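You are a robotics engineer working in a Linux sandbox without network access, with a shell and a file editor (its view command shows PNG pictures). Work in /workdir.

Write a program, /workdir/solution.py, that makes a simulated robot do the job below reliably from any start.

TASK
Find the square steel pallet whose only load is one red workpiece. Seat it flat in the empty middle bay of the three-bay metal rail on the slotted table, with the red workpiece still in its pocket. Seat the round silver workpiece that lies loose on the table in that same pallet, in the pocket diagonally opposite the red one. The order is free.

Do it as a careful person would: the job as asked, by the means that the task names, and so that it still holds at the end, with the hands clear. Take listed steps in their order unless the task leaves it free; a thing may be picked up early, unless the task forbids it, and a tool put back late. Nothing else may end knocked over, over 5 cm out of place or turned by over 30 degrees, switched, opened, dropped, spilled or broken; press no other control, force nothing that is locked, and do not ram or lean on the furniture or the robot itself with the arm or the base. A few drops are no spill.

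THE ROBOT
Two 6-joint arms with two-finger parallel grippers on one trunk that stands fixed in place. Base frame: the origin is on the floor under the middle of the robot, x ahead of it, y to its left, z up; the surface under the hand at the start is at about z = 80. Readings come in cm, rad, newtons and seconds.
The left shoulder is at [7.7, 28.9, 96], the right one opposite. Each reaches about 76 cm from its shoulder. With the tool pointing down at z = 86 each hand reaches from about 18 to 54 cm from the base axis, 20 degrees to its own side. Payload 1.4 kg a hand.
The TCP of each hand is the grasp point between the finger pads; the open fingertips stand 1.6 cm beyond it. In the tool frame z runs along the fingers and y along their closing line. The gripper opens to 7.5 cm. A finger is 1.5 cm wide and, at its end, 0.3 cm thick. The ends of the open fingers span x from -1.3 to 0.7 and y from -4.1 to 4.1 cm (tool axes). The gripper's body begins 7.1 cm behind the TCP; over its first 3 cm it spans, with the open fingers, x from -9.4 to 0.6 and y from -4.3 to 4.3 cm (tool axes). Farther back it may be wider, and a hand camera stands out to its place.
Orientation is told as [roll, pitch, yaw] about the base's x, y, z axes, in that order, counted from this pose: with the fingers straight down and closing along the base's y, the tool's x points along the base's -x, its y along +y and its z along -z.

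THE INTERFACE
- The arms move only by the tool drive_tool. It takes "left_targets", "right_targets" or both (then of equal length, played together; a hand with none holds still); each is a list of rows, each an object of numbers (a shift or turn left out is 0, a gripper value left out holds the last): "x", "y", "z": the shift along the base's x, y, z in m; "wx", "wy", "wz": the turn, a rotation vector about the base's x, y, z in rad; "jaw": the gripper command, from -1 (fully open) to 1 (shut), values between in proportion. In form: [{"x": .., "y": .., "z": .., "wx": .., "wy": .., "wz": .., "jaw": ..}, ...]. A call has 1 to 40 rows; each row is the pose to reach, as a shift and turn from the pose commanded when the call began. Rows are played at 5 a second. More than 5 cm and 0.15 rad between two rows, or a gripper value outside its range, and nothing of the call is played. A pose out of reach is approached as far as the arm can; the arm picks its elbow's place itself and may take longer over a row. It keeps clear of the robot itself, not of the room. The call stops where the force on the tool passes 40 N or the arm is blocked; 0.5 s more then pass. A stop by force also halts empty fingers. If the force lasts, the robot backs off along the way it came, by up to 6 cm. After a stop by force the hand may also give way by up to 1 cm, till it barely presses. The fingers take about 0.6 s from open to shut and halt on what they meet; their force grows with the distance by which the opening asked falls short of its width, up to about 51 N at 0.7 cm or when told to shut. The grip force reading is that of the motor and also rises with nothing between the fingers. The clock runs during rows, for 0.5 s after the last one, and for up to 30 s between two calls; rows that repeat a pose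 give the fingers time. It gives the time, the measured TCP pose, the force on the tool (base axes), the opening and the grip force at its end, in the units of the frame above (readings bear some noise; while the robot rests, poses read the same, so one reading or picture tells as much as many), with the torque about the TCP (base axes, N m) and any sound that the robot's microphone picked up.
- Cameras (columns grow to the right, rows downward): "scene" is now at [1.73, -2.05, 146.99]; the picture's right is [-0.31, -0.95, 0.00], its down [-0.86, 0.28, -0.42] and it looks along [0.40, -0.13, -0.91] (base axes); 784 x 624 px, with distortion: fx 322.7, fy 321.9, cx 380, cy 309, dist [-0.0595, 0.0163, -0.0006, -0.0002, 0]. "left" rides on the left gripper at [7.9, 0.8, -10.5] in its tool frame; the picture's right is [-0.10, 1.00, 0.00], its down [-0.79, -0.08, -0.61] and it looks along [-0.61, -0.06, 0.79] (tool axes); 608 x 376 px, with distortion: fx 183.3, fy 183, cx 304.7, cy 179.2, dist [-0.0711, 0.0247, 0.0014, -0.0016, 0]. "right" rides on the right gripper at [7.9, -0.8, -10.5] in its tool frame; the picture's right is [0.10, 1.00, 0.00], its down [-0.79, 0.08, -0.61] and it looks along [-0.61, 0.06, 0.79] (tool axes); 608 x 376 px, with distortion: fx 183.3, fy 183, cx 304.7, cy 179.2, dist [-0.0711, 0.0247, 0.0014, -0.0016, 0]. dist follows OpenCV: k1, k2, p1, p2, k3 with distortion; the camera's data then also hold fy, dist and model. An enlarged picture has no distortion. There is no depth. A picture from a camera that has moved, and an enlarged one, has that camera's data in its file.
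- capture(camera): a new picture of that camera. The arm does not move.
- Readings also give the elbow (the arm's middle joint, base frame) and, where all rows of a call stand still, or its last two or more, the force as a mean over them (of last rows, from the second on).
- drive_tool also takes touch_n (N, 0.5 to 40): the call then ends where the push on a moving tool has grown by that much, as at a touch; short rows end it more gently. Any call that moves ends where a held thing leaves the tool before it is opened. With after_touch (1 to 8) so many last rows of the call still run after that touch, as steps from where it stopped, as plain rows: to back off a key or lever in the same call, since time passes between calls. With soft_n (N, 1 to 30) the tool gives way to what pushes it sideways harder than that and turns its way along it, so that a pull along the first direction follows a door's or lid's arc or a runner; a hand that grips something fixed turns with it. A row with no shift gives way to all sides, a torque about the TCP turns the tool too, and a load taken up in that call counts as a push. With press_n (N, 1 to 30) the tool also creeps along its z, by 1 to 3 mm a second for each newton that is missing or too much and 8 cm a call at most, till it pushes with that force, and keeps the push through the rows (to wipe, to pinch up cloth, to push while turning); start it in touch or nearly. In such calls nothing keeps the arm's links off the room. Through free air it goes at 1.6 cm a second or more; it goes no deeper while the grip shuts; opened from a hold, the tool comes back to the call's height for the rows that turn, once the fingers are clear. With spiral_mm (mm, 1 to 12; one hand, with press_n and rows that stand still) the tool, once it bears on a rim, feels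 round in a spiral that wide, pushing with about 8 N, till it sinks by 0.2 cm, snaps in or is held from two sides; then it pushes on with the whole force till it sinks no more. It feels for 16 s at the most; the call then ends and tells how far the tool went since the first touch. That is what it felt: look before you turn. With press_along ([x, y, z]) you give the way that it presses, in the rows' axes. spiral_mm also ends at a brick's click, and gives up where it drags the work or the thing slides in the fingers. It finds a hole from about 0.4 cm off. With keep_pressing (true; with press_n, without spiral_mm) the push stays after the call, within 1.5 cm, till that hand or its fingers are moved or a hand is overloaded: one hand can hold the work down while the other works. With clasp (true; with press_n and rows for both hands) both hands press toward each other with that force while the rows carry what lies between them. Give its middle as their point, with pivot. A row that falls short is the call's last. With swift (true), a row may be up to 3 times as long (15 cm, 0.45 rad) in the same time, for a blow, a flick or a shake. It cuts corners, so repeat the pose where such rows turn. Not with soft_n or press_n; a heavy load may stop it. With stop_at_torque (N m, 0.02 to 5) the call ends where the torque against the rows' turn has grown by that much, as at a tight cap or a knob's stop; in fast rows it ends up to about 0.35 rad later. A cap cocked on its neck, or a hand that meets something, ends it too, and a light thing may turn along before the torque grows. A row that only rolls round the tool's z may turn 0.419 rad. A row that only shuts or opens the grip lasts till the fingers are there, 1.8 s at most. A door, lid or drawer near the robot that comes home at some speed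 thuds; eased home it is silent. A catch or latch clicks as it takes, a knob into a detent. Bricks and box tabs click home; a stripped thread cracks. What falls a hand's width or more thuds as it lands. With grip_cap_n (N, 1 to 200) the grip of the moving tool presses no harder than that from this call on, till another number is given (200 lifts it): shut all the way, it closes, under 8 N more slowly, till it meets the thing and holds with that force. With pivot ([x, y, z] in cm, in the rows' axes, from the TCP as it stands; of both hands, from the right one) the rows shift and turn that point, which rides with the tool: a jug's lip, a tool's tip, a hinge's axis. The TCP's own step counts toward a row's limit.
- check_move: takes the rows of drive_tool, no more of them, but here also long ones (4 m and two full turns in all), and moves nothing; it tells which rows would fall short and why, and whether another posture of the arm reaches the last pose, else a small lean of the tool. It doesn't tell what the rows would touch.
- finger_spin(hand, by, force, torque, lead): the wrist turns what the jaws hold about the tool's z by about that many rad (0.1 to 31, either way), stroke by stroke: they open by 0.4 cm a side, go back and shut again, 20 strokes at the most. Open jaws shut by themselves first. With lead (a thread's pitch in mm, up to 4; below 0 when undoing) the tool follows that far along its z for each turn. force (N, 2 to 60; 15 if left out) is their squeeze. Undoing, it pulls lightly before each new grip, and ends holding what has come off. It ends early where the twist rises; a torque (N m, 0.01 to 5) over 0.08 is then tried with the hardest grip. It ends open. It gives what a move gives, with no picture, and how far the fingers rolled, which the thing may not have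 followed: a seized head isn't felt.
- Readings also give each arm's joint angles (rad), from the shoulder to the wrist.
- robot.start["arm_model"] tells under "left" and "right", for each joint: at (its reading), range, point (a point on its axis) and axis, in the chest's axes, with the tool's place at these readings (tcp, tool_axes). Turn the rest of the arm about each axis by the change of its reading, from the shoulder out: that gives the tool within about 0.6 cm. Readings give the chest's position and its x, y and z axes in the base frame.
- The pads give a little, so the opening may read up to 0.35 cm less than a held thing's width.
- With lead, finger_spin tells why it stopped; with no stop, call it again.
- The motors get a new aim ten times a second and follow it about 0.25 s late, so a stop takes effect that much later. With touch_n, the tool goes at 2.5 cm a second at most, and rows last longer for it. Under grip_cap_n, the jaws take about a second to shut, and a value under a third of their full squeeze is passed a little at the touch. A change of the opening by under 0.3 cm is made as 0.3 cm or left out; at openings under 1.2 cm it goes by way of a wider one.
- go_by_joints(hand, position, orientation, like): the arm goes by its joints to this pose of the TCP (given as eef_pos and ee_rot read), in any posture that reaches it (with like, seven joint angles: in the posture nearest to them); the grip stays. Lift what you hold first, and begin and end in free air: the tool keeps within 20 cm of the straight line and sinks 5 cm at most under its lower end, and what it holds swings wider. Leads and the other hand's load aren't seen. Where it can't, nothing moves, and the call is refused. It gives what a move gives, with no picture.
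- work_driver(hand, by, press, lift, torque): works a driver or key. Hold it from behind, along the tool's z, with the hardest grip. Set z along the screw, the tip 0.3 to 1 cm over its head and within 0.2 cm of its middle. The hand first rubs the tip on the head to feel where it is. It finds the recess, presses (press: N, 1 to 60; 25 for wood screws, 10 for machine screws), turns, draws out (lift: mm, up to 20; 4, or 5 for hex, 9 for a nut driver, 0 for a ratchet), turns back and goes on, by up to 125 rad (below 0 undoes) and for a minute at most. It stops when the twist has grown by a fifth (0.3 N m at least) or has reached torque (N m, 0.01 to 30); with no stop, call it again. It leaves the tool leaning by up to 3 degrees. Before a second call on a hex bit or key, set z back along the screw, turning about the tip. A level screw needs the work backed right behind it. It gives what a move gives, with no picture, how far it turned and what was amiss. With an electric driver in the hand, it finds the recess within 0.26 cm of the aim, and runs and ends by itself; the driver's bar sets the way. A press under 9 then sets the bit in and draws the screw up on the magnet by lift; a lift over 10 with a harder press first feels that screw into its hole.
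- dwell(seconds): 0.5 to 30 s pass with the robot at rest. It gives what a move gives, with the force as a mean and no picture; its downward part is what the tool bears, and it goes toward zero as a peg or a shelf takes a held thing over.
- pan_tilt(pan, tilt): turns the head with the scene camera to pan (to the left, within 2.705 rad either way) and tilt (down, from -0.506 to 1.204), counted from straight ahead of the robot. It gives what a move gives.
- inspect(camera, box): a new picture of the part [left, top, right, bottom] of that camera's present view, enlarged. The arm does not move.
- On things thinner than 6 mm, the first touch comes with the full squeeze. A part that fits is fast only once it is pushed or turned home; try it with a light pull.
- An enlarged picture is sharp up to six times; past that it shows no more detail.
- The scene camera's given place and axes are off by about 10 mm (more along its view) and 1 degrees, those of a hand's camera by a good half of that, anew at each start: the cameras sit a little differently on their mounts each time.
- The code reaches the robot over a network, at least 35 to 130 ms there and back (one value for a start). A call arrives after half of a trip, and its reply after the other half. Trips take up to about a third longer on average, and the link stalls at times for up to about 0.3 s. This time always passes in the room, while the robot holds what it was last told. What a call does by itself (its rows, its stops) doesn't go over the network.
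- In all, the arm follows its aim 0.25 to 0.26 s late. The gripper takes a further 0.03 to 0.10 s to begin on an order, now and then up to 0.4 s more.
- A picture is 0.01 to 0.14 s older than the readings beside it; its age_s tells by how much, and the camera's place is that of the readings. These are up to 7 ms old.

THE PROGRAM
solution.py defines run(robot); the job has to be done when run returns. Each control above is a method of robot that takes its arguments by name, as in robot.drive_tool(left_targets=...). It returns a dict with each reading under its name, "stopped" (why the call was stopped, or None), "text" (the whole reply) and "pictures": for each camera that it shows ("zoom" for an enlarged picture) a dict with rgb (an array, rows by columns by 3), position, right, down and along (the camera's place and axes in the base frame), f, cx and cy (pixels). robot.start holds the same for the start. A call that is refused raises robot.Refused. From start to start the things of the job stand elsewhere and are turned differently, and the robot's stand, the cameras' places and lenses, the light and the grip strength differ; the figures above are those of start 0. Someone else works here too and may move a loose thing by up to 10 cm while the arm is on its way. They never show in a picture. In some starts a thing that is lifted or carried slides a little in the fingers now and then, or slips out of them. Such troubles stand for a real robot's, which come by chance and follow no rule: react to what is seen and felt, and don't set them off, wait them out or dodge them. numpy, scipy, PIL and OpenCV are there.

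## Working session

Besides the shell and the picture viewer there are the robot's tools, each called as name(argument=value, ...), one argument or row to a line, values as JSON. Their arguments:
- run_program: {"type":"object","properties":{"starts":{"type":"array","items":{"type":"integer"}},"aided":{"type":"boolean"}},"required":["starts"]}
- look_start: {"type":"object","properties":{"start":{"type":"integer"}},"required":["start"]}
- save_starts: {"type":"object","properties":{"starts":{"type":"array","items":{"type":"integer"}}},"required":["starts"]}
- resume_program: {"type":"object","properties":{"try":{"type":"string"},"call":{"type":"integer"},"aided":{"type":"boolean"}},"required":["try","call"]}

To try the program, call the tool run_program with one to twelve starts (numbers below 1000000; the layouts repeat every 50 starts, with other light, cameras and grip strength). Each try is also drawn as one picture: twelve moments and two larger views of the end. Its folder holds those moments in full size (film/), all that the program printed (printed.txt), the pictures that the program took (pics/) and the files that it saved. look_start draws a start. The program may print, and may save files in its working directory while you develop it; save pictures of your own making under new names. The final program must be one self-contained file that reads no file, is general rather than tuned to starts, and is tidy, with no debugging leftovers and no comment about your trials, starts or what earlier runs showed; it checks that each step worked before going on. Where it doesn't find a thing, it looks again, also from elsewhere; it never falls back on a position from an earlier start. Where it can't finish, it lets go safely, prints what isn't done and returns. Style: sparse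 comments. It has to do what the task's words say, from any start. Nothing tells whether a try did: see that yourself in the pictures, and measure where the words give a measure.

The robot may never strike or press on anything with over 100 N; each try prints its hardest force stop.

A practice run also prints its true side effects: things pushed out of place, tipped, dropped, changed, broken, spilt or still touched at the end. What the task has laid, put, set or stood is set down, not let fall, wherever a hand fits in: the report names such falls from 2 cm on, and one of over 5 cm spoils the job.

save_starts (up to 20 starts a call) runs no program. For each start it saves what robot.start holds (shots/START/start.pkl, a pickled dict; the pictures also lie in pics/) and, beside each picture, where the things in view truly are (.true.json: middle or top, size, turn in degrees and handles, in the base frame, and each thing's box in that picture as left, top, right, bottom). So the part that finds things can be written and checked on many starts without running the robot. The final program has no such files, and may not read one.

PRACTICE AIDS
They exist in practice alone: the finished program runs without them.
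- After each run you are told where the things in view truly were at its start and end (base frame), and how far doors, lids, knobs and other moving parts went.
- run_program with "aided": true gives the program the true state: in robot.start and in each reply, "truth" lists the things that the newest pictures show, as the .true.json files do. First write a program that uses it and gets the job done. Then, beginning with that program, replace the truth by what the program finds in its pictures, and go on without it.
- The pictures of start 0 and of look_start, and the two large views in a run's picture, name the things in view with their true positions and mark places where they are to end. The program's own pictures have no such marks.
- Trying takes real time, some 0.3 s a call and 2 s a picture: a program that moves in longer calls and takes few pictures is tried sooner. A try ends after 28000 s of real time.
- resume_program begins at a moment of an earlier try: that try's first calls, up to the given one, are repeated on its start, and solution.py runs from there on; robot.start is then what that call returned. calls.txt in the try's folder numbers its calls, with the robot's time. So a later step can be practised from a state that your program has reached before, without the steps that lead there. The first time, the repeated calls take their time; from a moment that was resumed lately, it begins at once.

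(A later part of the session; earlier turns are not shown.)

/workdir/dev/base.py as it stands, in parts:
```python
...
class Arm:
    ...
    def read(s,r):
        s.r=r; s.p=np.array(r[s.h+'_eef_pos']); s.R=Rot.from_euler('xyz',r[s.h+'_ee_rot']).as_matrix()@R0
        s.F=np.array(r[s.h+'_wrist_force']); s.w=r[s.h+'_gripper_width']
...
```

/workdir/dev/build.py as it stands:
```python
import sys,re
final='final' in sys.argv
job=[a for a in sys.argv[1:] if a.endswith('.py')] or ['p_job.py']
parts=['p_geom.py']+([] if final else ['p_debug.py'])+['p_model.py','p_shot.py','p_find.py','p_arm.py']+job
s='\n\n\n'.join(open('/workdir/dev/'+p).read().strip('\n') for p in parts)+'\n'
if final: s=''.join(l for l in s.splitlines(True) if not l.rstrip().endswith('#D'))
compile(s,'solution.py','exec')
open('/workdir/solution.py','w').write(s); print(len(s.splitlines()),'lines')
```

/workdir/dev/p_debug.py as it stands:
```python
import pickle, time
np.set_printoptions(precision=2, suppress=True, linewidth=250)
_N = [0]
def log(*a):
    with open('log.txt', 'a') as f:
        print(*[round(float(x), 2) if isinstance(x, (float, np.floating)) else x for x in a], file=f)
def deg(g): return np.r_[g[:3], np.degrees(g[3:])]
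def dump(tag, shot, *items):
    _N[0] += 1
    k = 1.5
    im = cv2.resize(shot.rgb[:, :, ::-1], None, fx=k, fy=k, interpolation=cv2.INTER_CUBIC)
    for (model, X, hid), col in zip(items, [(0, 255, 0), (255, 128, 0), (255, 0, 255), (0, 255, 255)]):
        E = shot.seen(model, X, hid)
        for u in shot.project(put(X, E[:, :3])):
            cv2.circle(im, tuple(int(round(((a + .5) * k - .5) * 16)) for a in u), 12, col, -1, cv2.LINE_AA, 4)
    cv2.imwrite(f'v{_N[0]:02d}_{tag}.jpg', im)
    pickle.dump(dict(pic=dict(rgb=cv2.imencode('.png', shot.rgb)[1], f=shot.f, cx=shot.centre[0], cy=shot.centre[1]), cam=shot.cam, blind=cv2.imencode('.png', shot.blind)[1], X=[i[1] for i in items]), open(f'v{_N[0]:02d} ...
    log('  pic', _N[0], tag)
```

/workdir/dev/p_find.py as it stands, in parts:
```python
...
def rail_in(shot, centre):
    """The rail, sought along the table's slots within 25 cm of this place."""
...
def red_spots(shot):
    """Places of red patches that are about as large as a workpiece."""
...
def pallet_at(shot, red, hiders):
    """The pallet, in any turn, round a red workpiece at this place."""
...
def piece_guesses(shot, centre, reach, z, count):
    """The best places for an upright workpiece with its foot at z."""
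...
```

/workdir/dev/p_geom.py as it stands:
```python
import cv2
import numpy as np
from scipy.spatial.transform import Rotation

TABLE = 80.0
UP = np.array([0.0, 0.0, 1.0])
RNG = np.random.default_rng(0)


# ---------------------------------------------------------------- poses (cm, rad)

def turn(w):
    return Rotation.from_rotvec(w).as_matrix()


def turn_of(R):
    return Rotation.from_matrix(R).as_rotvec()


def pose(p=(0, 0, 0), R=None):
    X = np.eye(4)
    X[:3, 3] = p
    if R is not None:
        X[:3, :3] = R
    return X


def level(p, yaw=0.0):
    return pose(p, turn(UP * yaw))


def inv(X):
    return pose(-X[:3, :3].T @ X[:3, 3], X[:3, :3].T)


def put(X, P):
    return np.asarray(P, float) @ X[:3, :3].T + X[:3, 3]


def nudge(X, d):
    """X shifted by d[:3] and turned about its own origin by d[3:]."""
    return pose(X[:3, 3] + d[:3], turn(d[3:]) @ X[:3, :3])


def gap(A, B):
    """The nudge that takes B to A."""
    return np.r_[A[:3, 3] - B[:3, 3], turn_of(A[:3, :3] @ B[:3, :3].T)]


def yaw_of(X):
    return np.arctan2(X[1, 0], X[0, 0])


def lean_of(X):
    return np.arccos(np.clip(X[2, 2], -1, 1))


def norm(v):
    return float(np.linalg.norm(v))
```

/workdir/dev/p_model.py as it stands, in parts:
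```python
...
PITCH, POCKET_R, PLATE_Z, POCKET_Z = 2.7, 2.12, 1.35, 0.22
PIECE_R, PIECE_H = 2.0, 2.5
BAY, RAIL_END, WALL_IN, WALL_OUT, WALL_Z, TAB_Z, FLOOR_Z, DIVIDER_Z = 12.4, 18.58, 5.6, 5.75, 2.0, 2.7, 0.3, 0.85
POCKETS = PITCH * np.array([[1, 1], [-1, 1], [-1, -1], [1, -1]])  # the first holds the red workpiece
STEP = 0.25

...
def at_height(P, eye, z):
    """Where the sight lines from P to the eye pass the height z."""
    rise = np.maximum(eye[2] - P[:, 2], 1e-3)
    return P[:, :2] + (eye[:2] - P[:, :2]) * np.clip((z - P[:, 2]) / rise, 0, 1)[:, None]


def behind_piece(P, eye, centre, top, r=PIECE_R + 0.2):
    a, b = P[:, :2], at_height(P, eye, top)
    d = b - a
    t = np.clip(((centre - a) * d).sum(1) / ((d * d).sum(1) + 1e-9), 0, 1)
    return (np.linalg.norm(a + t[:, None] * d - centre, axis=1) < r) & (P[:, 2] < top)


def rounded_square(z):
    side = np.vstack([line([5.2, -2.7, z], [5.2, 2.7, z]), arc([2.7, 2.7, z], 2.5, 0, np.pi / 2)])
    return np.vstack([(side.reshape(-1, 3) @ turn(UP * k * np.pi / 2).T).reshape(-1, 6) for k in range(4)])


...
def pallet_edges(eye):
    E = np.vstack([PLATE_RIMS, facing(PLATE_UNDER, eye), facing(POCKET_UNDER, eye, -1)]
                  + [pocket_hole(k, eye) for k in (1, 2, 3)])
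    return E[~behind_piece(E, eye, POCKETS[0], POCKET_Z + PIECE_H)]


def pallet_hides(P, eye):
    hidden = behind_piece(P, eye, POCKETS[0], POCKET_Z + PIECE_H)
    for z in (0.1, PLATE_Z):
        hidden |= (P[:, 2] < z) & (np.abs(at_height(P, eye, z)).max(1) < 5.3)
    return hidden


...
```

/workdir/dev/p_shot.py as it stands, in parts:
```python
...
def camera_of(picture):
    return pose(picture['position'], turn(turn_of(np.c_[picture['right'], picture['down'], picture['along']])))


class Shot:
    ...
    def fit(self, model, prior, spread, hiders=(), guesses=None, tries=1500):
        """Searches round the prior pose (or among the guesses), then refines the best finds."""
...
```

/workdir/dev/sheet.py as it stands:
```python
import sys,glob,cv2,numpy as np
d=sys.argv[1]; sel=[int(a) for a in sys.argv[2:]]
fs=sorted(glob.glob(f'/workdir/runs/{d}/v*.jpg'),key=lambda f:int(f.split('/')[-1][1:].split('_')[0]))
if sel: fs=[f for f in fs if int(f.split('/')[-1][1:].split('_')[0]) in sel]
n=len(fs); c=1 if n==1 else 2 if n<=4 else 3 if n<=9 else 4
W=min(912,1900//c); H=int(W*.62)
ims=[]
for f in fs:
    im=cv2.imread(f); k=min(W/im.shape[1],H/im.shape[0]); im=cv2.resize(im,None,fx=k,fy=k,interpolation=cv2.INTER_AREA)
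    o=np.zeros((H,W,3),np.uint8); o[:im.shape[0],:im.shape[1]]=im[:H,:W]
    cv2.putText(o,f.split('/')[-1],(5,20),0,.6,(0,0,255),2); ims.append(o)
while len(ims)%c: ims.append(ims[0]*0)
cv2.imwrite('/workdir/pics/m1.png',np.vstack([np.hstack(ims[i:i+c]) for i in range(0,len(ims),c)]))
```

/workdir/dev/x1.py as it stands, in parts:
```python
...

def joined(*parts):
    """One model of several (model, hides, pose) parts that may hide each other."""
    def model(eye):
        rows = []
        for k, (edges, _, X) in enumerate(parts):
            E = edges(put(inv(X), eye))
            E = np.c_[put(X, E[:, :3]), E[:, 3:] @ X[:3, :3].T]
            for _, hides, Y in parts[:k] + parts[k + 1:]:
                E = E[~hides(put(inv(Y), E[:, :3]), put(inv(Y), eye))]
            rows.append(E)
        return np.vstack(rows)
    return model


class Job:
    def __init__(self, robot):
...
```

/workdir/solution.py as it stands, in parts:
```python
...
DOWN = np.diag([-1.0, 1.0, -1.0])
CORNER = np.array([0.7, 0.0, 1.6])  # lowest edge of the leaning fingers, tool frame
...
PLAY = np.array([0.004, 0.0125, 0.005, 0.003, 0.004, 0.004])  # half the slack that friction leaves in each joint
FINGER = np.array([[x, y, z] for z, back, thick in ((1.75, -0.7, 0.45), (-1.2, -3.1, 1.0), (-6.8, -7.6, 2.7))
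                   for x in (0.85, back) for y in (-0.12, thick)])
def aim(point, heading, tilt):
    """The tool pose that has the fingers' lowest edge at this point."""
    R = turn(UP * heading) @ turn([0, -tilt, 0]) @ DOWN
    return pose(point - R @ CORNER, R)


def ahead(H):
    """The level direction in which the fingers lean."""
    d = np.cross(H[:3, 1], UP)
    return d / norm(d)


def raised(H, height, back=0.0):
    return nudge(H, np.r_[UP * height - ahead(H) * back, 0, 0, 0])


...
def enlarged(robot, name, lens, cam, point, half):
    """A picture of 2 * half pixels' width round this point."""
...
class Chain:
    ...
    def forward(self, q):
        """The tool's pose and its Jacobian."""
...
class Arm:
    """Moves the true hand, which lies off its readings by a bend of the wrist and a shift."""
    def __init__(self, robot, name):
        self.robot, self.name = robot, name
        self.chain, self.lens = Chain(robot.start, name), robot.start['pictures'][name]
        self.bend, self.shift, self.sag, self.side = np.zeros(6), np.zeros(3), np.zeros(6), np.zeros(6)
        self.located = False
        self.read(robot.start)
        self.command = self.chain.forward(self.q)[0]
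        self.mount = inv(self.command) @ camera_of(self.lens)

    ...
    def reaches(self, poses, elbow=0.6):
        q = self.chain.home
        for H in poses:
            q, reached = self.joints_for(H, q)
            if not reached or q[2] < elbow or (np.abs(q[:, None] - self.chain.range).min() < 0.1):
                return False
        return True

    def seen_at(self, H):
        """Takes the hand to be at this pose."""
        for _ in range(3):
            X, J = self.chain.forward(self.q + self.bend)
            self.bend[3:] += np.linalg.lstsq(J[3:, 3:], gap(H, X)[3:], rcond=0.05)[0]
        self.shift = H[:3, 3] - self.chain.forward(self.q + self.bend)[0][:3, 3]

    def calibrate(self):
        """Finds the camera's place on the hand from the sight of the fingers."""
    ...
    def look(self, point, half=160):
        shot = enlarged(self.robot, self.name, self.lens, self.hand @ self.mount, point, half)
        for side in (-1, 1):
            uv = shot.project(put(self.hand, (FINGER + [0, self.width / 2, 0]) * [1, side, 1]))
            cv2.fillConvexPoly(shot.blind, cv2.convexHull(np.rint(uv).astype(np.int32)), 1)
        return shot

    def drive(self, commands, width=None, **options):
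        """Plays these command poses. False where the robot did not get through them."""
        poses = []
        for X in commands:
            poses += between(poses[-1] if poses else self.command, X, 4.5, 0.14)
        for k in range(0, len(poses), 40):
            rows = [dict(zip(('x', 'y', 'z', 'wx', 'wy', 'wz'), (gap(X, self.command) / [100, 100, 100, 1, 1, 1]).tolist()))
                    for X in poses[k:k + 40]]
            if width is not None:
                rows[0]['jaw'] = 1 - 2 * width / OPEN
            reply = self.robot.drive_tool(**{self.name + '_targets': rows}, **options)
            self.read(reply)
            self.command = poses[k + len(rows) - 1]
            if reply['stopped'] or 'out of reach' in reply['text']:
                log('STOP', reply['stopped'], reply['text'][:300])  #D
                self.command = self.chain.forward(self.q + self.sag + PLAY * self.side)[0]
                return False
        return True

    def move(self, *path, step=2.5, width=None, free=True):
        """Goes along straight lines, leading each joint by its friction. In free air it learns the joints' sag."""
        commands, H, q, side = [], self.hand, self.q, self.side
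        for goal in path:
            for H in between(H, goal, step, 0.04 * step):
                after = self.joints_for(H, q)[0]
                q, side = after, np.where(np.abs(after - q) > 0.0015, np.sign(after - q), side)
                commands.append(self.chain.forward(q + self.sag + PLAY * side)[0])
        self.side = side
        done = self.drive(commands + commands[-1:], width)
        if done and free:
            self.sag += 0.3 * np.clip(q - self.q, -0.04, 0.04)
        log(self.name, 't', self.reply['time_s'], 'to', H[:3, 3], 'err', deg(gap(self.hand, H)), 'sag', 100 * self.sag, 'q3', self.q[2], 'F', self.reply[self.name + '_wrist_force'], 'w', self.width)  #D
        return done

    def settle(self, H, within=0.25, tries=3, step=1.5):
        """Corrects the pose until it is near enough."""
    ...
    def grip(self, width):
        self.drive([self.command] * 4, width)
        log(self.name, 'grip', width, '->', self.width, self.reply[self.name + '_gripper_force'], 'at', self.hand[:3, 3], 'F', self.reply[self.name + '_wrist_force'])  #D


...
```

```bash
cd /workdir/dev; python3 - <<'E'
s=open('p_arm.py').read()
s=s.replace("FINGER = np","GIVE = np.array([0, 1.05, 0.85, 4.2, 4.2, 4.2]) * 1e-4  # each joint's give, rad per N cm\nFINGER = np")
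s=s.replace("self.located = False","self.located, self.load = False, 0.0")
s=s.replace("""    def drive(self, commands""","""    def lead(self, q, side):
        \"\"\"The pose to command so that friction and weight leave the joints at q.\"\"\"
        lift = self.load * GIVE * self.chain.forward(q)[1][2]
        return self.chain.forward(q + self.sag + lift + PLAY * side)[0]

    def drive(self, commands""")
s=s.replace("""                self.command = self.chain.forward(self.q + self.sag + PLAY * self.side)[0]
""","""                measured = 'now the measured one' in reply['text']
                self.command = self.chain.forward(self.q)[0] if measured else self.lead(self.q, self.side)
""")
s=s.replace("commands.append(self.chain.forward(q + self.sag + PLAY * side)[0])","commands.append(self.lead(q, side))")
s=s.replace("self.drive([self.command] * 4, width)","self.drive([self.command] * 2, width)")
s=s.replace("log(self.name, 't', self.reply['time_s'], 'to', H[:3, 3], 'err', deg(gap(self.hand, H)), 'sag', 100 * self.sag, 'q3', self.q[2], 'F', self.reply[self.name + '_wrist_force'], 'w', self.width)","log(self.name[0], self.reply['time_s'], 'to', H[:3, 3].round(1), 'err', deg(gap(self.hand, H)), 'sag', (100 * self.sag[1:4]).round(1), 'q3', self.q[2], 'Fz', self.reply[self.name + '_wrist_force'][2], 'w', self.width)")
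open('p_arm.py','w').write(s)
s=open('p_model.py').read()
a=s.index('def behind_piece'); b=s.index('def rounded_square')
s=s[:a]+'''def piece_hides(P, eye):
    a = at_height(P, eye, -0.05)
    d = at_height(P, eye, PIECE_H) - a
    t = np.clip(-(a * d).sum(1) / ((d * d).sum(1) + 1e-9), 0, 1)
    return (np.linalg.norm(a + t[:, None] * d, axis=1) < PIECE_R + 0.2) & (P[:, 2] < PIECE_H)


def red_hides(P, eye):
    return piece_hides(P[:, :3] - SEATS[0], eye - SEATS[0])


'''+s[b:]
s=s.replace("~behind_piece(E, eye, POCKETS[0], POCKET_Z + PIECE_H)","~red_hides(E, eye)").replace("behind_piece(P, eye, POCKETS[0], POCKET_Z + PIECE_H)","red_hides(P, eye)")
s=s.replace("STEP = 0.25","SEATS = np.c_[POCKETS, [POCKET_Z] * 4]\nSTEP = 0.25")
s+='''

def joined(*parts):
    """One model of several (edges, hides, pose) parts that may hide each other."""
    def model(eye):
        rows = []
        for k, (edges, _, X) in enumerate(parts):
            E = edges(put(inv(X), eye))
            E = np.c_[put(X, E[:, :3]), E[:, 3:] @ X[:3, :3].T]
            for _, hides, Y in parts[:k] + parts[k + 1:]:
                E = E[~hides(put(inv(Y), E[:, :3]), put(inv(Y), eye))]
            rows.append(E)
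        return np.vstack(rows)
    return model
'''
open('p_model.py','w').write(s)
s=open('p_debug.py').read()
s=s.replace("print(*[round(float(x), 2) if isinstance(x, (float, np.floating)) else x for x in a], file=f)","print(*[round(float(x), 2) if isinstance(x, (float, np.floating)) else '[' + ' '.join('%g' % (round(v, 2) + 0) for v in x.ravel()) + ']' if isinstance(x, np.ndarray) else x for x in a], file=f)")
s=s.replace("    log('  pic', _N[0], tag)\n","    return 'v%d' % _N[0]\n")
open('p_debug.py','w').write(s)
E
cat > p_job.py <<'E'

# ---------------------------------------------------------------- the job

PALLET_WEIGHT, PIECE_WEIGHT = 3.3, 0.8
POCKET_OPENING, PIECE_OPENING = 4.9, 6.6
PIECE_GRIP_Z = 1.05


class Retry(Exception):
    """A step did not work: the hand is to back off and the scene to be looked at anew."""


def pinch(pallet, sign, tilt):
    """The hand pose with a finger in each of the pockets beside the red workpiece."""
    H = aim(UP * POCKET_Z, np.pi / 4 if sign > 0 else -3 * np.pi / 4, tilt)
    return pallet @ raised(H, 0, 1.2 * (np.pi / 4 - tilt))


def clasp(piece, heading, tilt):
    """The hand pose that holds an upright workpiece by its upper half."""
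    return raised(aim(put(piece, UP * PIECE_GRIP_Z), heading, tilt), 0, 0.9 * (np.pi / 4 - tilt))


class Job:
    def __init__(self, robot):
        self.robot = robot
        self.arms = [Arm(robot, name) for name in ('left', 'right')]
        self.rail = self.pallet = self.silver = None

    def park(self, arm):
        arm.move(pose([27, 33 if arm.name == 'left' else -33, 102], DOWN), step=4)

    def view(self, point, half):
        return enlarged(self.robot, 'scene', self.lens, self.cam, point, half)

    def survey(self):
        self.robot.pan_tilt(pan=0.05, tilt=1.0)
        self.lens = self.robot.capture(camera='scene')['pictures']['scene']
        self.cam = camera_of(self.lens)
        wide = self.view([48, 3, TABLE], 200)
        X, hit = rail_in(wide, np.array([52, 3, TABLE]))
        shot = self.view(X[:3, 3], 100)
        X, hit2 = shot.fit(rail_edges, X, [0.3, 0.3, 0.6, 0.012, 0.012, 0.01])
        cam = nudge(self.cam, np.r_[0, 0, 0, np.cross(X[:3, 2], UP)])
        X = cam @ inv(self.cam) @ X
        cam[2, 3] += TABLE - X[2, 3]
        self.cam = wide.cam = shot.cam = cam
        self.rail = level([*X[:2, 3], TABLE], yaw_of(X))
        red = min(red_spots(wide), key=lambda p: norm(p - X[:3, 3]))
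        P, hp = pallet_at(shot, red, [(rail_hides, self.rail)])
        P = level([*P[:2, 3], TABLE + FLOOR_Z], yaw_of(P))
        self.pallet, hp = shot.fit(pallet_edges, P, [0.4, 0.4, 0.03, 0.002, 0.002, 0.04], [(rail_hides, self.rail)])
        log('rail', hit, hit2, self.rail[:3, 3], 'pallet', hp, deg(gap(inv(self.rail) @ self.pallet, np.eye(4))))
        guesses = [g for g in piece_guesses(wide, [44, 4], [28, 36], TABLE, 30) if (np.abs(put(inv(self.rail), g[:3, 3])[:2]) > [7, 20]).any()]
        self.silver, hit = self.view(guesses[0][:3, 3], 65).fit(piece_edges, guesses[0], [0.3, 0.3, 0.05, 0.005, 0.005, 0.001])
        log('silver', hit, self.silver[:3, 3])

    def in_bay(self, pallet):
        """The pallet's offset from the nearest square seat in the middle bay."""
        X = inv(self.rail) @ pallet
        return gap(X, level(UP * FLOOR_Z, np.round(yaw_of(X) / (np.pi / 2)) * np.pi / 2))

    def locate(self, arm, point, pallet=None, piece=None):
        """Corrects the hand's pose by the rail, then measures the pallet. Both may be held, given in the tool frame."""
        shot, C = arm.look(point), level(point)
        guess = lambda: self.pallet if pallet is None else arm.hand @ pallet
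        hiders = lambda: [] if piece is None else [(piece_hides, arm.hand @ piece)]

        def anchor(parts, spread, hiders, tries):
            X, hit = shot.fit(joined(*[(e, h, inv(C) @ Y) for e, h, Y in parts]), C, spread, hiders, tries=tries)
            log('  anchor', hit, deg(gap(X, C)))  #D
            if hit > 0.36:
                arm.seen_at(C @ inv(X) @ arm.hand)
                shot.cam = arm.hand @ arm.mount
            return hit

        rail = (rail_edges, rail_hides, self.rail)
        if not arm.located:
            arm.located = anchor([rail, (pallet_edges, pallet_hides, guess())], [1.2, 1.2, 1, 0.05, 0.05, 0.05], hiders(), 20000) > 0.42
        anchor([rail], [0.25, 0.25, 0.25, 0.01, 0.01, 0.01], [(pallet_hides, guess())] + hiders(), 1500)
        self.pallet, hit = shot.fit(pallet_edges, guess(), [0.4, 0.4, 0.3, 0.03, 0.03, 0.04], [(rail_hides, self.rail)] + hiders())
        log('  pallet', hit, deg(self.in_bay(self.pallet)), 'corner', put(inv(self.pallet) @ arm.hand, CORNER), 'tilt', np.degrees(np.arccos(-(inv(self.pallet) @ arm.hand)[2, 2])), dump('pal', shot, (rail_edges, self.rail, [(pallet_hides, self.pallet)] + hiders()), (pallet_edges, self.pallet, [(rail_hides, self.rail)] + hiders())))  #D
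        if hit < 0.36 or not arm.located:
            raise Retry('the hand camera does not show the pallet where it should be')
        return shot

    def plan_pallet(self, arms):
        goal = nudge(self.pallet, -np.r_[self.rail[:3, :3] @ self.in_bay(self.pallet)[:3], 0, 0, 0])
        goal = level(goal[:3, 3], yaw_of(self.pallet) - self.in_bay(self.pallet)[5])
        for elbow, steepest in ((0.8, 44), (0.65, 50), (0.45, 54)):
            for tilt in np.radians(np.arange(24, steepest + 1, 2)):
                for arm in arms:
                    for sign in (1, -1):
                        if arm.reaches([raised(pinch(P, sign, tilt), 1.8) for P in (self.pallet, goal)], elbow):
                            log('plan', arm.name, sign, np.degrees(tilt), elbow)  #D
                            return arm, sign, tilt, goal
        raise Retry('the pallet is out of reach')

    def move_pallet(self):
        arm, sign, tilt, goal = self.plan_pallet(self.arms)
        G = pinch(self.pallet, sign, tilt)
        arm.move(raised(G, 14, 10), raised(G, 8, 4), step=3.5, width=POCKET_OPENING)
        self.locate(arm, self.pallet[:3, 3])
        arm, sign, tilt, goal = self.plan_pallet([arm])
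        arm.move(raised(pinch(self.pallet, sign, tilt), 4, 1), step=1.5)
        self.locate(arm, self.pallet[:3, 3])
        arm.settle(raised(pinch(self.pallet, sign, tilt), 1.8), step=1)
        self.locate(arm, self.pallet[:3, 3])
        arm.move(raised(pinch(self.pallet, sign, tilt), -0.3), step=0.7, free=False)
        self.locate(arm, self.pallet[:3, 3])
        arm.grip(0)
        self.locate(arm, self.pallet[:3, 3])
        held, sag = inv(arm.hand) @ self.pallet, arm.sag.copy()
        arm.load = PALLET_WEIGHT
        up = self.rail @ pose([0, self.in_bay(self.pallet)[1], 1.5]) @ inv(self.rail) @ goal
        arm.move(up @ inv(held), step=0.5)
        arm.settle(up @ inv(held), 0.35)
        self.locate(arm, self.pallet[:3, 3], held)
        held = inv(arm.hand) @ self.pallet
        over = pose(UP * 1.5) @ goal
        if not arm.move(over @ inv(held), step=1):
            raise Retry('slip')
        self.locate(arm, goal[:3, 3], held)
        held = inv(arm.hand) @ self.pallet
        arm.settle(pose(UP * 1.0) @ goal @ inv(held))
        arm.move(pose(UP * -0.2) @ goal @ inv(held), step=0.4, free=False)
        arm.load, arm.sag = 0.0, sag
        arm.move(arm.hand, free=False)
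        arm.grip(4.6)
        G = arm.hand
        arm.move(raised(G, 2), raised(G, 6, 3), step=1)
        self.locate(arm, goal[:3, 3])
        arm.move(raised(G, 12, 10))

    def see_piece(self, arm, guess, spread, shot=None, hiders=()):
        shot = shot or arm.look(put(guess, UP * 1.2), 110)
        X, hit = shot.fit(piece_edges, guess, spread, hiders)
        log('  piece', hit, deg(gap(X, guess)), 'at', X[:3, 3], 'lean', np.degrees(lean_of(X)), 'corner', put(inv(level(X[:3, 3], np.arctan2(*ahead(arm.hand)[1::-1]))) @ arm.hand, CORNER), dump('piece', shot, (piece_edges, X, hiders)))  #D
        return X, hit

    def plan_piece(self):
        seat = self.pallet @ pose(SEATS[2])
        for tilt in np.radians(np.arange(16, 50, 2)):
            for arm in self.arms:
                pick, place = (np.arctan2(*(X[:2, 3] - arm.chain.points[0, :2])[::-1]) for X in (self.silver, seat))
                place = yaw_of(self.rail) + np.clip(place - yaw_of(self.rail), -0.35, 0.35)
                pick = np.clip(pick, -0.8, 0.8)
                if arm.reaches([clasp(self.silver, pick, tilt), raised(clasp(seat, place, tilt), 3)], 0.85):
                    log('plan', arm.name, np.degrees([pick, place, tilt]))  #D
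                    return arm, pick, place, tilt

    def seat_silver(self):
        arm, pick, place, tilt = self.plan_piece()
        G = clasp(self.silver, pick, tilt)
        arm.move(raised(G, 12, 2), raised(G, 7, 1), step=3, width=PIECE_OPENING)
        for height in (3.5, 0):
            for _ in range(3):
                shot = arm.look(put(self.silver, UP * 1.2), 160)
                X, hit = self.see_piece(arm, self.silver, [0.6, 0.6, 0.4, 0.01, 0.01, 0.001], shot)
                if hit < 0.45:
                    shot = arm.look(put(self.silver, UP * 1.2), 260)
                    X, hit = max((self.see_piece(arm, g, [0.4, 0.4, 0.4, 0.01, 0.01, 0.001], shot) for g in piece_guesses(shot, self.silver[:2, 3], [12, 12], TABLE, 3)), key=lambda r: r[1])
                moved = norm(X[:2, 3] - self.silver[:2, 3])
                self.silver = level(X[:3, 3])
                if moved < 1.5:
                    break
                arm.move(raised(clasp(self.silver, pick, tilt), 4.5))
            arm.move(raised(clasp(self.silver, pick, tilt), height), step=1)
        self.silver, hit = self.see_piece(arm, self.silver, [0.3, 0.3, 0.3, 0.01, 0.01, 0.001])
        arm.settle(clasp(level(self.silver[:3, 3]), pick, tilt))
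        arm.grip(0)
        X, hit = self.see_piece(arm, self.silver, [0.3, 0.3, 0.3, 0.01, 0.01, 0.001])
        arm.load = PIECE_WEIGHT
        held = inv(arm.hand) @ level(X[:3, 3], pick)
        seat = lambda: level(put(self.pallet, SEATS[2]), place)
        up = level([*X[:2, 3], TABLE + 3.5], pick)
        over = level([*seat()[:2, 3], TABLE + 3.5], place)
        arm.move(up @ inv(held), step=1)
        if not arm.move(over @ inv(held), step=2):
            raise Retry('slip')

        def measure():
            nonlocal held
            shot = self.locate(arm, seat()[:3, 3], piece=held)
            X, hit = self.see_piece(arm, arm.hand @ held, [0.2, 0.2, 0.2, 0.02, 0.02, 0.001], shot, [(rail_hides, self.rail), (pallet_hides, self.pallet)])
            held = inv(arm.hand) @ X
            log('  OFF', deg(gap(X, seat())))  #D

        measure()
        self.trials(arm, measure, seat, lambda: held)
        arm.load = 0
        arm.grip(5.4)
        G = arm.hand
        arm.move(raised(G, 2), raised(G, 5, 1), step=1)
        shot = self.locate(arm, seat()[:3, 3], piece=inv(arm.hand) @ seat())
        self.see_piece(arm, seat(), [0.3, 0.3, 0.4, 0.1, 0.1, 0.001], shot, [(rail_hides, self.rail), (pallet_hides, self.pallet)])
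        arm.move(raised(G, 12, 8))

    def trials(self, arm, measure, seat, held):
        at = lambda dx, dy, dz, tip=0: seat() @ pose([dx, dy, dz], turn([0, -tip, 0])) @ inv(held())
        off = lambda: (inv(seat()) @ arm.hand @ held())[:3, 3]
        for mode in ('wiggle', 'tip', 'spiral'):
            for dx, dy in ((0, 0), (0.3, 0), (0, 0.3), (-0.25, -0.25)):
                if mode != 'wiggle' and dx == dy == 0:
                    continue
                log('TRIAL', mode, dx, dy)
                if mode == 'tip':
                    arm.move(at(dx + 0.5, dy, 2.0, 0.2), step=1)
                    arm.settle(at(dx + 0.5, dy, 2.0, 0.2), 0.2, 2)
                    arm.move(at(dx + 0.5, dy, 0.6, 0.2), step=0.5, free=False)
                    log('  down', off())
                    arm.move(at(dx - 0.7, dy, 0.5, 0.2), step=0.3, free=False)
                    log('  slid', off())
                    arm.move(at(dx - 0.5, dy, 0.3, 0.0), at(dx, dy, -0.4), step=0.5, free=False)
                    log('  RESULT', off())
                else:
                    arm.move(at(dx, dy, 1.7), step=1)
                    arm.settle(at(dx, dy, 1.7), 0.15, 3)
                    arm.move(at(dx, dy, -0.2), step=0.5, free=False)
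                    log('  down', off())
                    if off()[2] > 0.6 and mode == 'wiggle':
                        for r in (0.3, 0.55):
                            arm.move(*[at(dx + r * np.cos(a), dy + r * np.sin(a), 0.1) for a in np.arange(0, 7.5, 0.7)], at(dx, dy, -0.2), step=1, free=False)
                            log('  wiggled', off())
                            if off()[2] < 0.6:
                                break
                    elif off()[2] > 0.6:
                        arm.drive([arm.command] * 2, press_n=8, spiral_mm=5, press_along=[0, 0, -1])
                        log(arm.reply['text'][:400].replace('\n', ' | '))
                        arm.command = arm.chain.forward(arm.q)[0]
                    log('  RESULT', off())
                measure()
                if (mode, dx) != ('spiral', -0.25):
                    arm.move(raised(arm.hand, 2.0), step=0.7, free=False)
                    measure()


def run(robot):
    job = Job(robot)
    for arm in job.arms:
        arm.calibrate()
        job.park(arm)
    job.survey()
    job.move_pallet()
    job.seat_silver()
E
python3 build.py
```

```text
900 lines
```

run_program(
  starts=[9],
  aided=true,
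)

```text
start 9: the program crashed; ended at 130 s after 108 calls; force stops 0; side effects: none; picture: runs/013_start9/film.png
truly, at the start (base frame, cm): steel pallet three middle [55.0, -9.0, 81.0], turned -90.0 degrees; middle rail bay top [55.0, 3.4, 80.3], turned -90.0 degrees; silver workpiece middle [26.5, 5.4, 81.2], turned 155.0 degrees; front left pocket of pallet three top [52.3, -6.3, 80.6], turned -90.0 degrees; near arm right jaw middle [45.0, -56.9, 81.8], slid to -0.0 (shut -0.4, open 1.7); near arm wrist middle [48.7, -58.7, 86.6], turned to 2.0 degrees (shut -60.0, open 70.0); near arm left jaw middle [45.0, -60.5, 81.8], slid to -0.0 (shut -0.4, open 1.7); red air valve middle [41.5, -61.9, 75.1], turned to 0.0 degrees (shut 0.0, open 90.0); near arm forearm middle [55.8, -58.7, 95.0], turned to 48.0 degrees (shut -30.0, open 60.0); steel pallet two middle [55.0, 15.8, 81.0], turned -90.0 degrees; near arm upper link middle [61.5, -59.7, 95.7], turned to 0.0 degrees (shut -12.0, open 40.0); near arm turret middle [62.6, -58.4, 87.1], turned to 0.0 degrees (shut -110.0, open 12.0); red workpiece middle [57.7, -11.7, 81.8], turned -90.0 degrees
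truly, at the end (base frame, cm): steel pallet three middle [54.8, 3.5, 81.0], turned -90.0 degrees; middle rail bay top [55.0, 3.4, 80.3], turned -90.0 degrees; silver workpiece middle [26.5, 5.9, 81.2], turned 160.0 degrees; front left pocket of pallet three top [52.1, 6.2, 80.6], turned -90.0 degrees; red workpiece middle [57.5, 0.8, 81.8], turned -90.0 degrees; steel pallet two middle [55.0, 15.8, 81.0], turned -90.0 degrees; near arm right jaw middle [45.0, -56.9, 81.8], slid to -0.0 (shut -0.4, open 1.7); near arm wrist middle [48.7, -58.7, 86.6], turned to 2.0 degrees (shut -60.0, open 70.0); near arm left jaw middle [45.0, -60.5, 81.8], slid to -0.0 (shut -0.4, open 1.7); near arm forearm middle [55.8, -58.7, 95.0], turned to 48.0 degrees (shut -30.0, open 60.0); red air valve middle [41.5, -61.9, 75.1], turned to 0.0 degrees (shut 0.0, open 90.0); near arm upper link middle [61.5, -59.7, 95.7], turned to 0.0 degrees (shut -12.0, open 40.0)
truly, parts that move: near arm right jaw slides from -4 (shut) to 17 (open) mm: -0 at the start, -0 to -0 on the way, -0 at the end; near arm wrist turns from -60 (shut) to 70 (open) degrees: 2 at the start, 2 to 2 on the way, 2 at the end; near arm left jaw slides from -4 (shut) to 17 (open) mm: -0 at the start, -0 to -0 on the way, -0 at the end; red air valve turns from 0 (shut) to 90 (open) degrees: 0 at the start, 0 to 0 on the way, 0 at the end; near arm forearm turns from -30 (shut) to 60 (open) degrees: 48 at the start, 48 to 48 on the way, 48 at the end; near arm upper link turns from -12 (shut) to 40 (open) degrees: 0 at the start, 0 to 0 on the way, 0 at the end; near arm turret turns from -110 (shut) to 12 (open) degrees: 0 at the start, 0 to 0 on the way, 0 at the end
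Traceback (most recent call last):
  File "solution.py", line 900, in run
    job.seat_silver()
    ~~~~~~~~~~~~~~~^^
  File "solution.py", line 845, in seat_silver
    self.trials(arm, measure, seat, lambda: held)
    ~~~~~~~~~~~^^^^^^^^^^^^^^^^^^^^^^^^^^^^^^^^^^
  File "solution.py", line 887, in trials
    measure()
    ~~~~~~~^^
  File "solution.py", line 839, in measure
    shot = self.locate(arm, seat()[:3, 3], piece=held)
  File "solution.py", line 739, in locate
    raise Retry('the hand camera does not show the pallet where it should be')
<run_path>.Retry: the hand camera does not show the pallet where it should be
```

```bash
cd /workdir/runs; cat 013_start9/printed.txt | tail -5; sed -n '/^silver/,/^TRIAL/p' 013_start9/log.txt | grep -v anchor; grep -E 'TRIAL|down|slid|wigg|RESULT|OFF|STOP|time_s' 013_start9/log.txt; tail -8 013_start9/log.txt
```

```text
  File "solution.py", line 839, in measure
    shot = self.locate(arm, seat()[:3, 3], piece=held)
  File "solution.py", line 739, in locate
    raise Retry('the hand camera does not show the pallet where it should be')
<run_path>.Retry: the hand camera does not show the pallet where it should be
silver 0.64 [25.44 6.36 80]
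plan left 1 36.0 0.8
l 12.9 to [50.5 -4.9 90.2] err [-0.01 0.12 0.19 -0.15 0.06 -0.17] sag [-0.1 -0.1 -0.1] q3 1.09 Fz -2.0 w 4.9
  pallet 0.64 [0.01 -12.39 0 -0.42 -0.45 -0.3] corner [-4.63 -3.95 7.82] tilt 34.32 v1
plan left 1 38.0 0.8
l 15.8 to [52.7 -7 86.2] err [0.01 -0.13 -0.01 -0.14 0.25 -0.13] sag [-0.3 0.4 -0.4] q3 0.87 Fz -1.0 w 4.9
  pallet 0.66 [0.01 -12.41 -0.06 0.01 -0.3 0.02] corner [-0.73 -0.69 4.37] tilt 37.97 v2
l 17.6 to [53.4 -7.7 84] err [-0.05 -0.12 0.2 0.03 0.29 -0.13] sag [-0.5 1.1 -1] q3 0.81 Fz 0.3 w 4.9
  pallet 0.62 [0.06 -12.44 -0.08 -0.01 -0.24 0.05] corner [-0.02 -0.22 2.12] tilt 37.53 v3
l 19.6 to [53.4 -7.8 81.8] err [0.01 -0.29 0.31 -0.47 -0.45 -0.18] sag [-0.5 1.1 -1] q3 0.89 Fz 2.0 w 4.9
  pallet 0.57 [0.1 -12.49 -0.1 -0.12 -0.42 -0.02] corner [0.15 -0.05 0.3] tilt 38.74 v4
left grip 0 -> 3.31 52.2 at [53.62 -7.93 82.18] F [-2.9, 1.8, 2.5]
  pallet 0.59 [0.26 -12.75 -0.09 -0.02 -0.4 -0.16] corner [-0.13 -0.15 0.35] tilt 38.84 v5
l 24.0 to [53.3 -8 83.8] err [-0.25 -0.07 -0.1 0.1 -0.2 -0.38] sag [-0.2 0.4 -0.6] q3 0.88 Fz -4.4 w 3.28
  pallet 0.62 [-0.24 -12.66 1.01 -0.51 -0.49 -0.45] corner [-0.18 -0.18 0.37] tilt 37.7 v6
l 27.7 to [53.4 4.7 83.9] err [-0.3 0.31 -0.09 0.31 0.44 0.41] sag [0 0 -0.6] q3 1.42 Fz -3.2 w 3.28
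  pallet 0.66 [-0.55 0.08 1.35 3.14 2.42 0.32] corner [-0.17 -0.18 0.7] tilt 41.42 v7
l 29.3 to [53.3 4.8 83.7] err [-0.17 0.04 0.02 0.36 0.29 0.05] sag [0.1 0 -1] q3 1.5 Fz -3.3 w 3.28
l 30.8 to [53.3 4.8 82.5] err [-0.1 0.04 0.09 0.44 0.25 0.13] sag [0.1 0 -1] q3 1.51 Fz -0.1 w 3.28
l 31.8 to [53.2 4.9 82.6] err [-0.13 -0.06 -0.17 0.1 0.21 -0.11] sag [-0.5 1.1 -1] q3 1.52 Fz 3.0 w 3.28
left grip 4.6 -> 4.57 0.1 at [53.11 4.9 82.38] F [-1.0, -0.1, 0.8]
l 35.1 to [51 7 88.4] err [0.29 -0.05 0.05 -0.01 -0.49 0.2] sag [-0.7 1.3 -0.8] q3 1.58 Fz -0.6 w 4.57
  pallet 0.61 [-0.2 0.09 -0.03 -0.04 -0.08 -0.32] corner [-2.17 -1.98 6.66] tilt 41.27 v8
l 37.1 to [46 12 94.4] err [0.16 0.1 -0.05 -0.26 -0.56 0.38] sag [-0.5 0.9 -0.2] q3 1.78 Fz -0.2 w 4.57
plan left [-45.84 -20.25 18]
l 39.9 to [24.6 7.3 89.8] err [-0.16 0.38 -0.14 0.29 0.12 0.29] sag [-0.3 0.5 -0.2] q3 2.1 Fz 1.4 w 6.55
  piece 0.52 [-0.09 -0.09 -0.04 -0.39 -0.31 0] at [25.36 6.26 79.96] lean 0.54 corner [-1.81 0.28 7.95] v9
l 41.7 to [25.2 6.4 86.2] err [-0.02 0.21 -0.12 0.51 0.2 0.32] sag [-0.4 0.5 -0.4] q3 2.13 Fz 1.7 w 6.55
  piece 0.63 [-0.04 -0.01 -0.08 -0.49 -0.35 0] at [25.32 6.26 79.88] lean 0.6 corner [-0.58 0.17 4.51] v10
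l 43.4 to [25.1 6.4 82.7] err [-0.07 0.17 -0.12 0.41 0.14 0.2] sag [-0.5 0.4 -0.5] q3 2.21 Fz 1.1 w 6.55
  piece 0.65 [-0.01 -0.15 -0.03 -0.74 -0.37 0] at [25.31 6.11 79.85] lean 0.83 corner [-0.71 0.18 0.96] v11
l 44.6 to [25.1 6.3 82.6] err [-0.18 -0.05 -0.06 -0.06 -0.1 -0.35] sag [-0.4 0.2 -0.3] q3 2.21 Fz 0.2 w 6.55
left grip 0 -> 3.89 52.2 at [24.97 6.12 82.55] F [-0.4, 1.3, 0.4]
  piece 0.66 [-0.09 -0.27 -0.03 -0.22 -0.16 0] at [25.22 5.83 79.82] lean 1.1 corner [-0.55 0.01 0.99] v12
STOP stopped in row 5 (left hand): the held thing left the tool; the commanded pose is now the measured one time_s: 48.1
left_eef_pos: [25.91, 4.56, 86.65]
left_ee_rot: [-0.028, -0.347, -0.754]
left_wrist_force: [0.0, 0.8, 0.5]
left_moment: [0.0, 0.0, 0.02]
left_gripper_width: 0.0
left_gripper_force: 40.9
left_joint angles: [0.901, 0.141, 0.0, 2.138, 0.513, 1.593, 0.138]
left_elbow: [9.59, 25.51, 122.12]

l 48.1 to [25 6.1 86.2] err [-0.1 -0.14 0.09 -0.69 -0.13 -0.4] sag [-0.4 0.2 -0.3] q3 2.14 Fz 0.5 w 0.0
l 51.5 to [50.6 7.2 86.2] err [0 -0.08 0.22 -0.24 -0.37 -0.5] sag [-0.1 0 -0.1] q3 0.98 Fz -2.0 w 0.0
  pallet 0.56 [-0.2 0.1 -0.03 -0.26 0.27 -0.15] corner [-2.64 -3.1 4.6] tilt 18.72 v13
  piece 0.13 [-0.25 -0.17 -0.01 1.28 -0.66 0] at [50.84 6.65 83.87] lean 1.21 corner [-0.39 0.27 1] v14
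  OFF [-0.12 -0.43 3.38 0.76 -0.95 -0.56]
TRIAL wiggle 0 0
STOP stopped in row 5 (left hand): the held thing left the tool; the commanded pose is now the measured one time_s: 48.1
  OFF [-0.12 -0.43 3.38 0.76 -0.95 -0.56]
TRIAL wiggle 0 0
  down [0.17 0.08 -0.07]
  RESULT [0.17 0.08 -0.07]
  OFF [-0.45 0.25 -0.26 -0.75 -0.44 0.1]
  OFF [-0.42 0.29 1.58 -0.72 -0.24 0.3]
TRIAL wiggle 0.3 0
  down [0.27 -0.02 0]
  RESULT [0.27 -0.02 0]
  OFF [-0.37 0.2 -0.32 -0.32 -0.86 0.05]
  OFF [-0.38 0.22 1.46 0.8 -0.55 0.1]
TRIAL wiggle 0 0.3
  down [-0.21 0.29 -0.11]
  RESULT [-0.21 0.29 -0.11]
  OFF [-0.62 0.33 -0.68 0.45 0.43 -0.05]
  OFF [-0.69 0.54 1.48 1.2 1.26 -0.02]
TRIAL wiggle -0.25 -0.25
  down [-0.39 -0.3 -0.32]
  RESULT [-0.39 -0.3 -0.32]
  OFF [-0.63 0.38 -0.62 0.26 0.98 -0.01]
  OFF [-0.46 0.26 0.95 0.38 0.8 -0.03]
TRIAL tip 0.3 0
  down [0.76 -0.11 0.88]
  slid [-0.5 0.08 0.49]
  RESULT [0.21 -0.35 -0.21]
  OFF [0.17 -0.69 -0.14 -0.09 0.75 -0.37]
  OFF [0.65 -0.84 2.34 0.33 1.53 -0.28]
TRIAL tip 0 0.3
  down [0.52 0.41 0.81]
  slid [-0.66 0.33 0.5]
  RESULT [0.24 -0.01 -0.22]
  OFF [-0.27 -0.24 0.03 -0.73 -1.2 -0.29]
  OFF [-0.41 0.23 1.54 -0.69 -1.74 -0.34]
TRIAL tip -0.25 -0.25
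  down [0.45 -0.22 0.97]
  slid [-0.75 -0.19 0.59]
  RESULT [-0.17 -0.54 -0.26]
  OFF [-0.88 -0.25 -0.58 -0.34 -2.84 -0.15]
  OFF [-1.44 0.06 0.68 -0.57 -3.15 -0.27]
TRIAL spiral 0.3 0
  down [-0.27 0.06 -0.47]
  RESULT [-0.27 0.06 -0.47]
  OFF [-0.64 0.37 -0.4 -1.57 1.06 0.05]
  OFF [-1.34 0.77 0.46 -3.8 2.2 0.2]
TRIAL spiral 0 0.3
  down [-0.98 0.31 -0.76]
  RESULT [-0.98 0.31 -0.76]
l 125.6 to [54.1 5.7 86.9] err [-1.51 0.73 -0.61 0.1 0.24 0] sag [2.6 -2.5 2.3] q3 0.33 Fz -0.2 w 0.0
l 126.8 to [54.1 5.7 86.9] err [-1.46 0.62 -0.26 0.02 -0.17 -0.08] sag [1.4 -1.3 1.1] q3 0.3 Fz 0.2 w 0.0
l 128.0 to [54.1 5.7 86.9] err [-1.43 0.61 -0.92 0.12 0.04 -0.08] sag [0.2 -0.1 -0.1] q3 0.36 Fz -0.8 w 0.0
l 129.6 to [54.1 5.7 85] err [-0.92 0.34 -0.56 0.07 -0.07 -0.08] sag [0.2 -0.1 -0.1] q3 0.22 Fz -3.6 w 0.0
  down [-0.98 0.31 -0.76]
  RESULT [-0.98 0.31 -0.76]
  anchor 0.32 [-0.23 0.34 -1.32 1.16 -0.18 -0.49]
  pallet 0.34 [-1.31 0.65 -0.78 6.39 2.07 -1.29] corner [-1.61 0.31 3.08] tilt 20.71 v47
```

```bash
cd /workdir/dev; python3 sheet.py 013_start9 9 11 12 13
```

```text
(no output)
```

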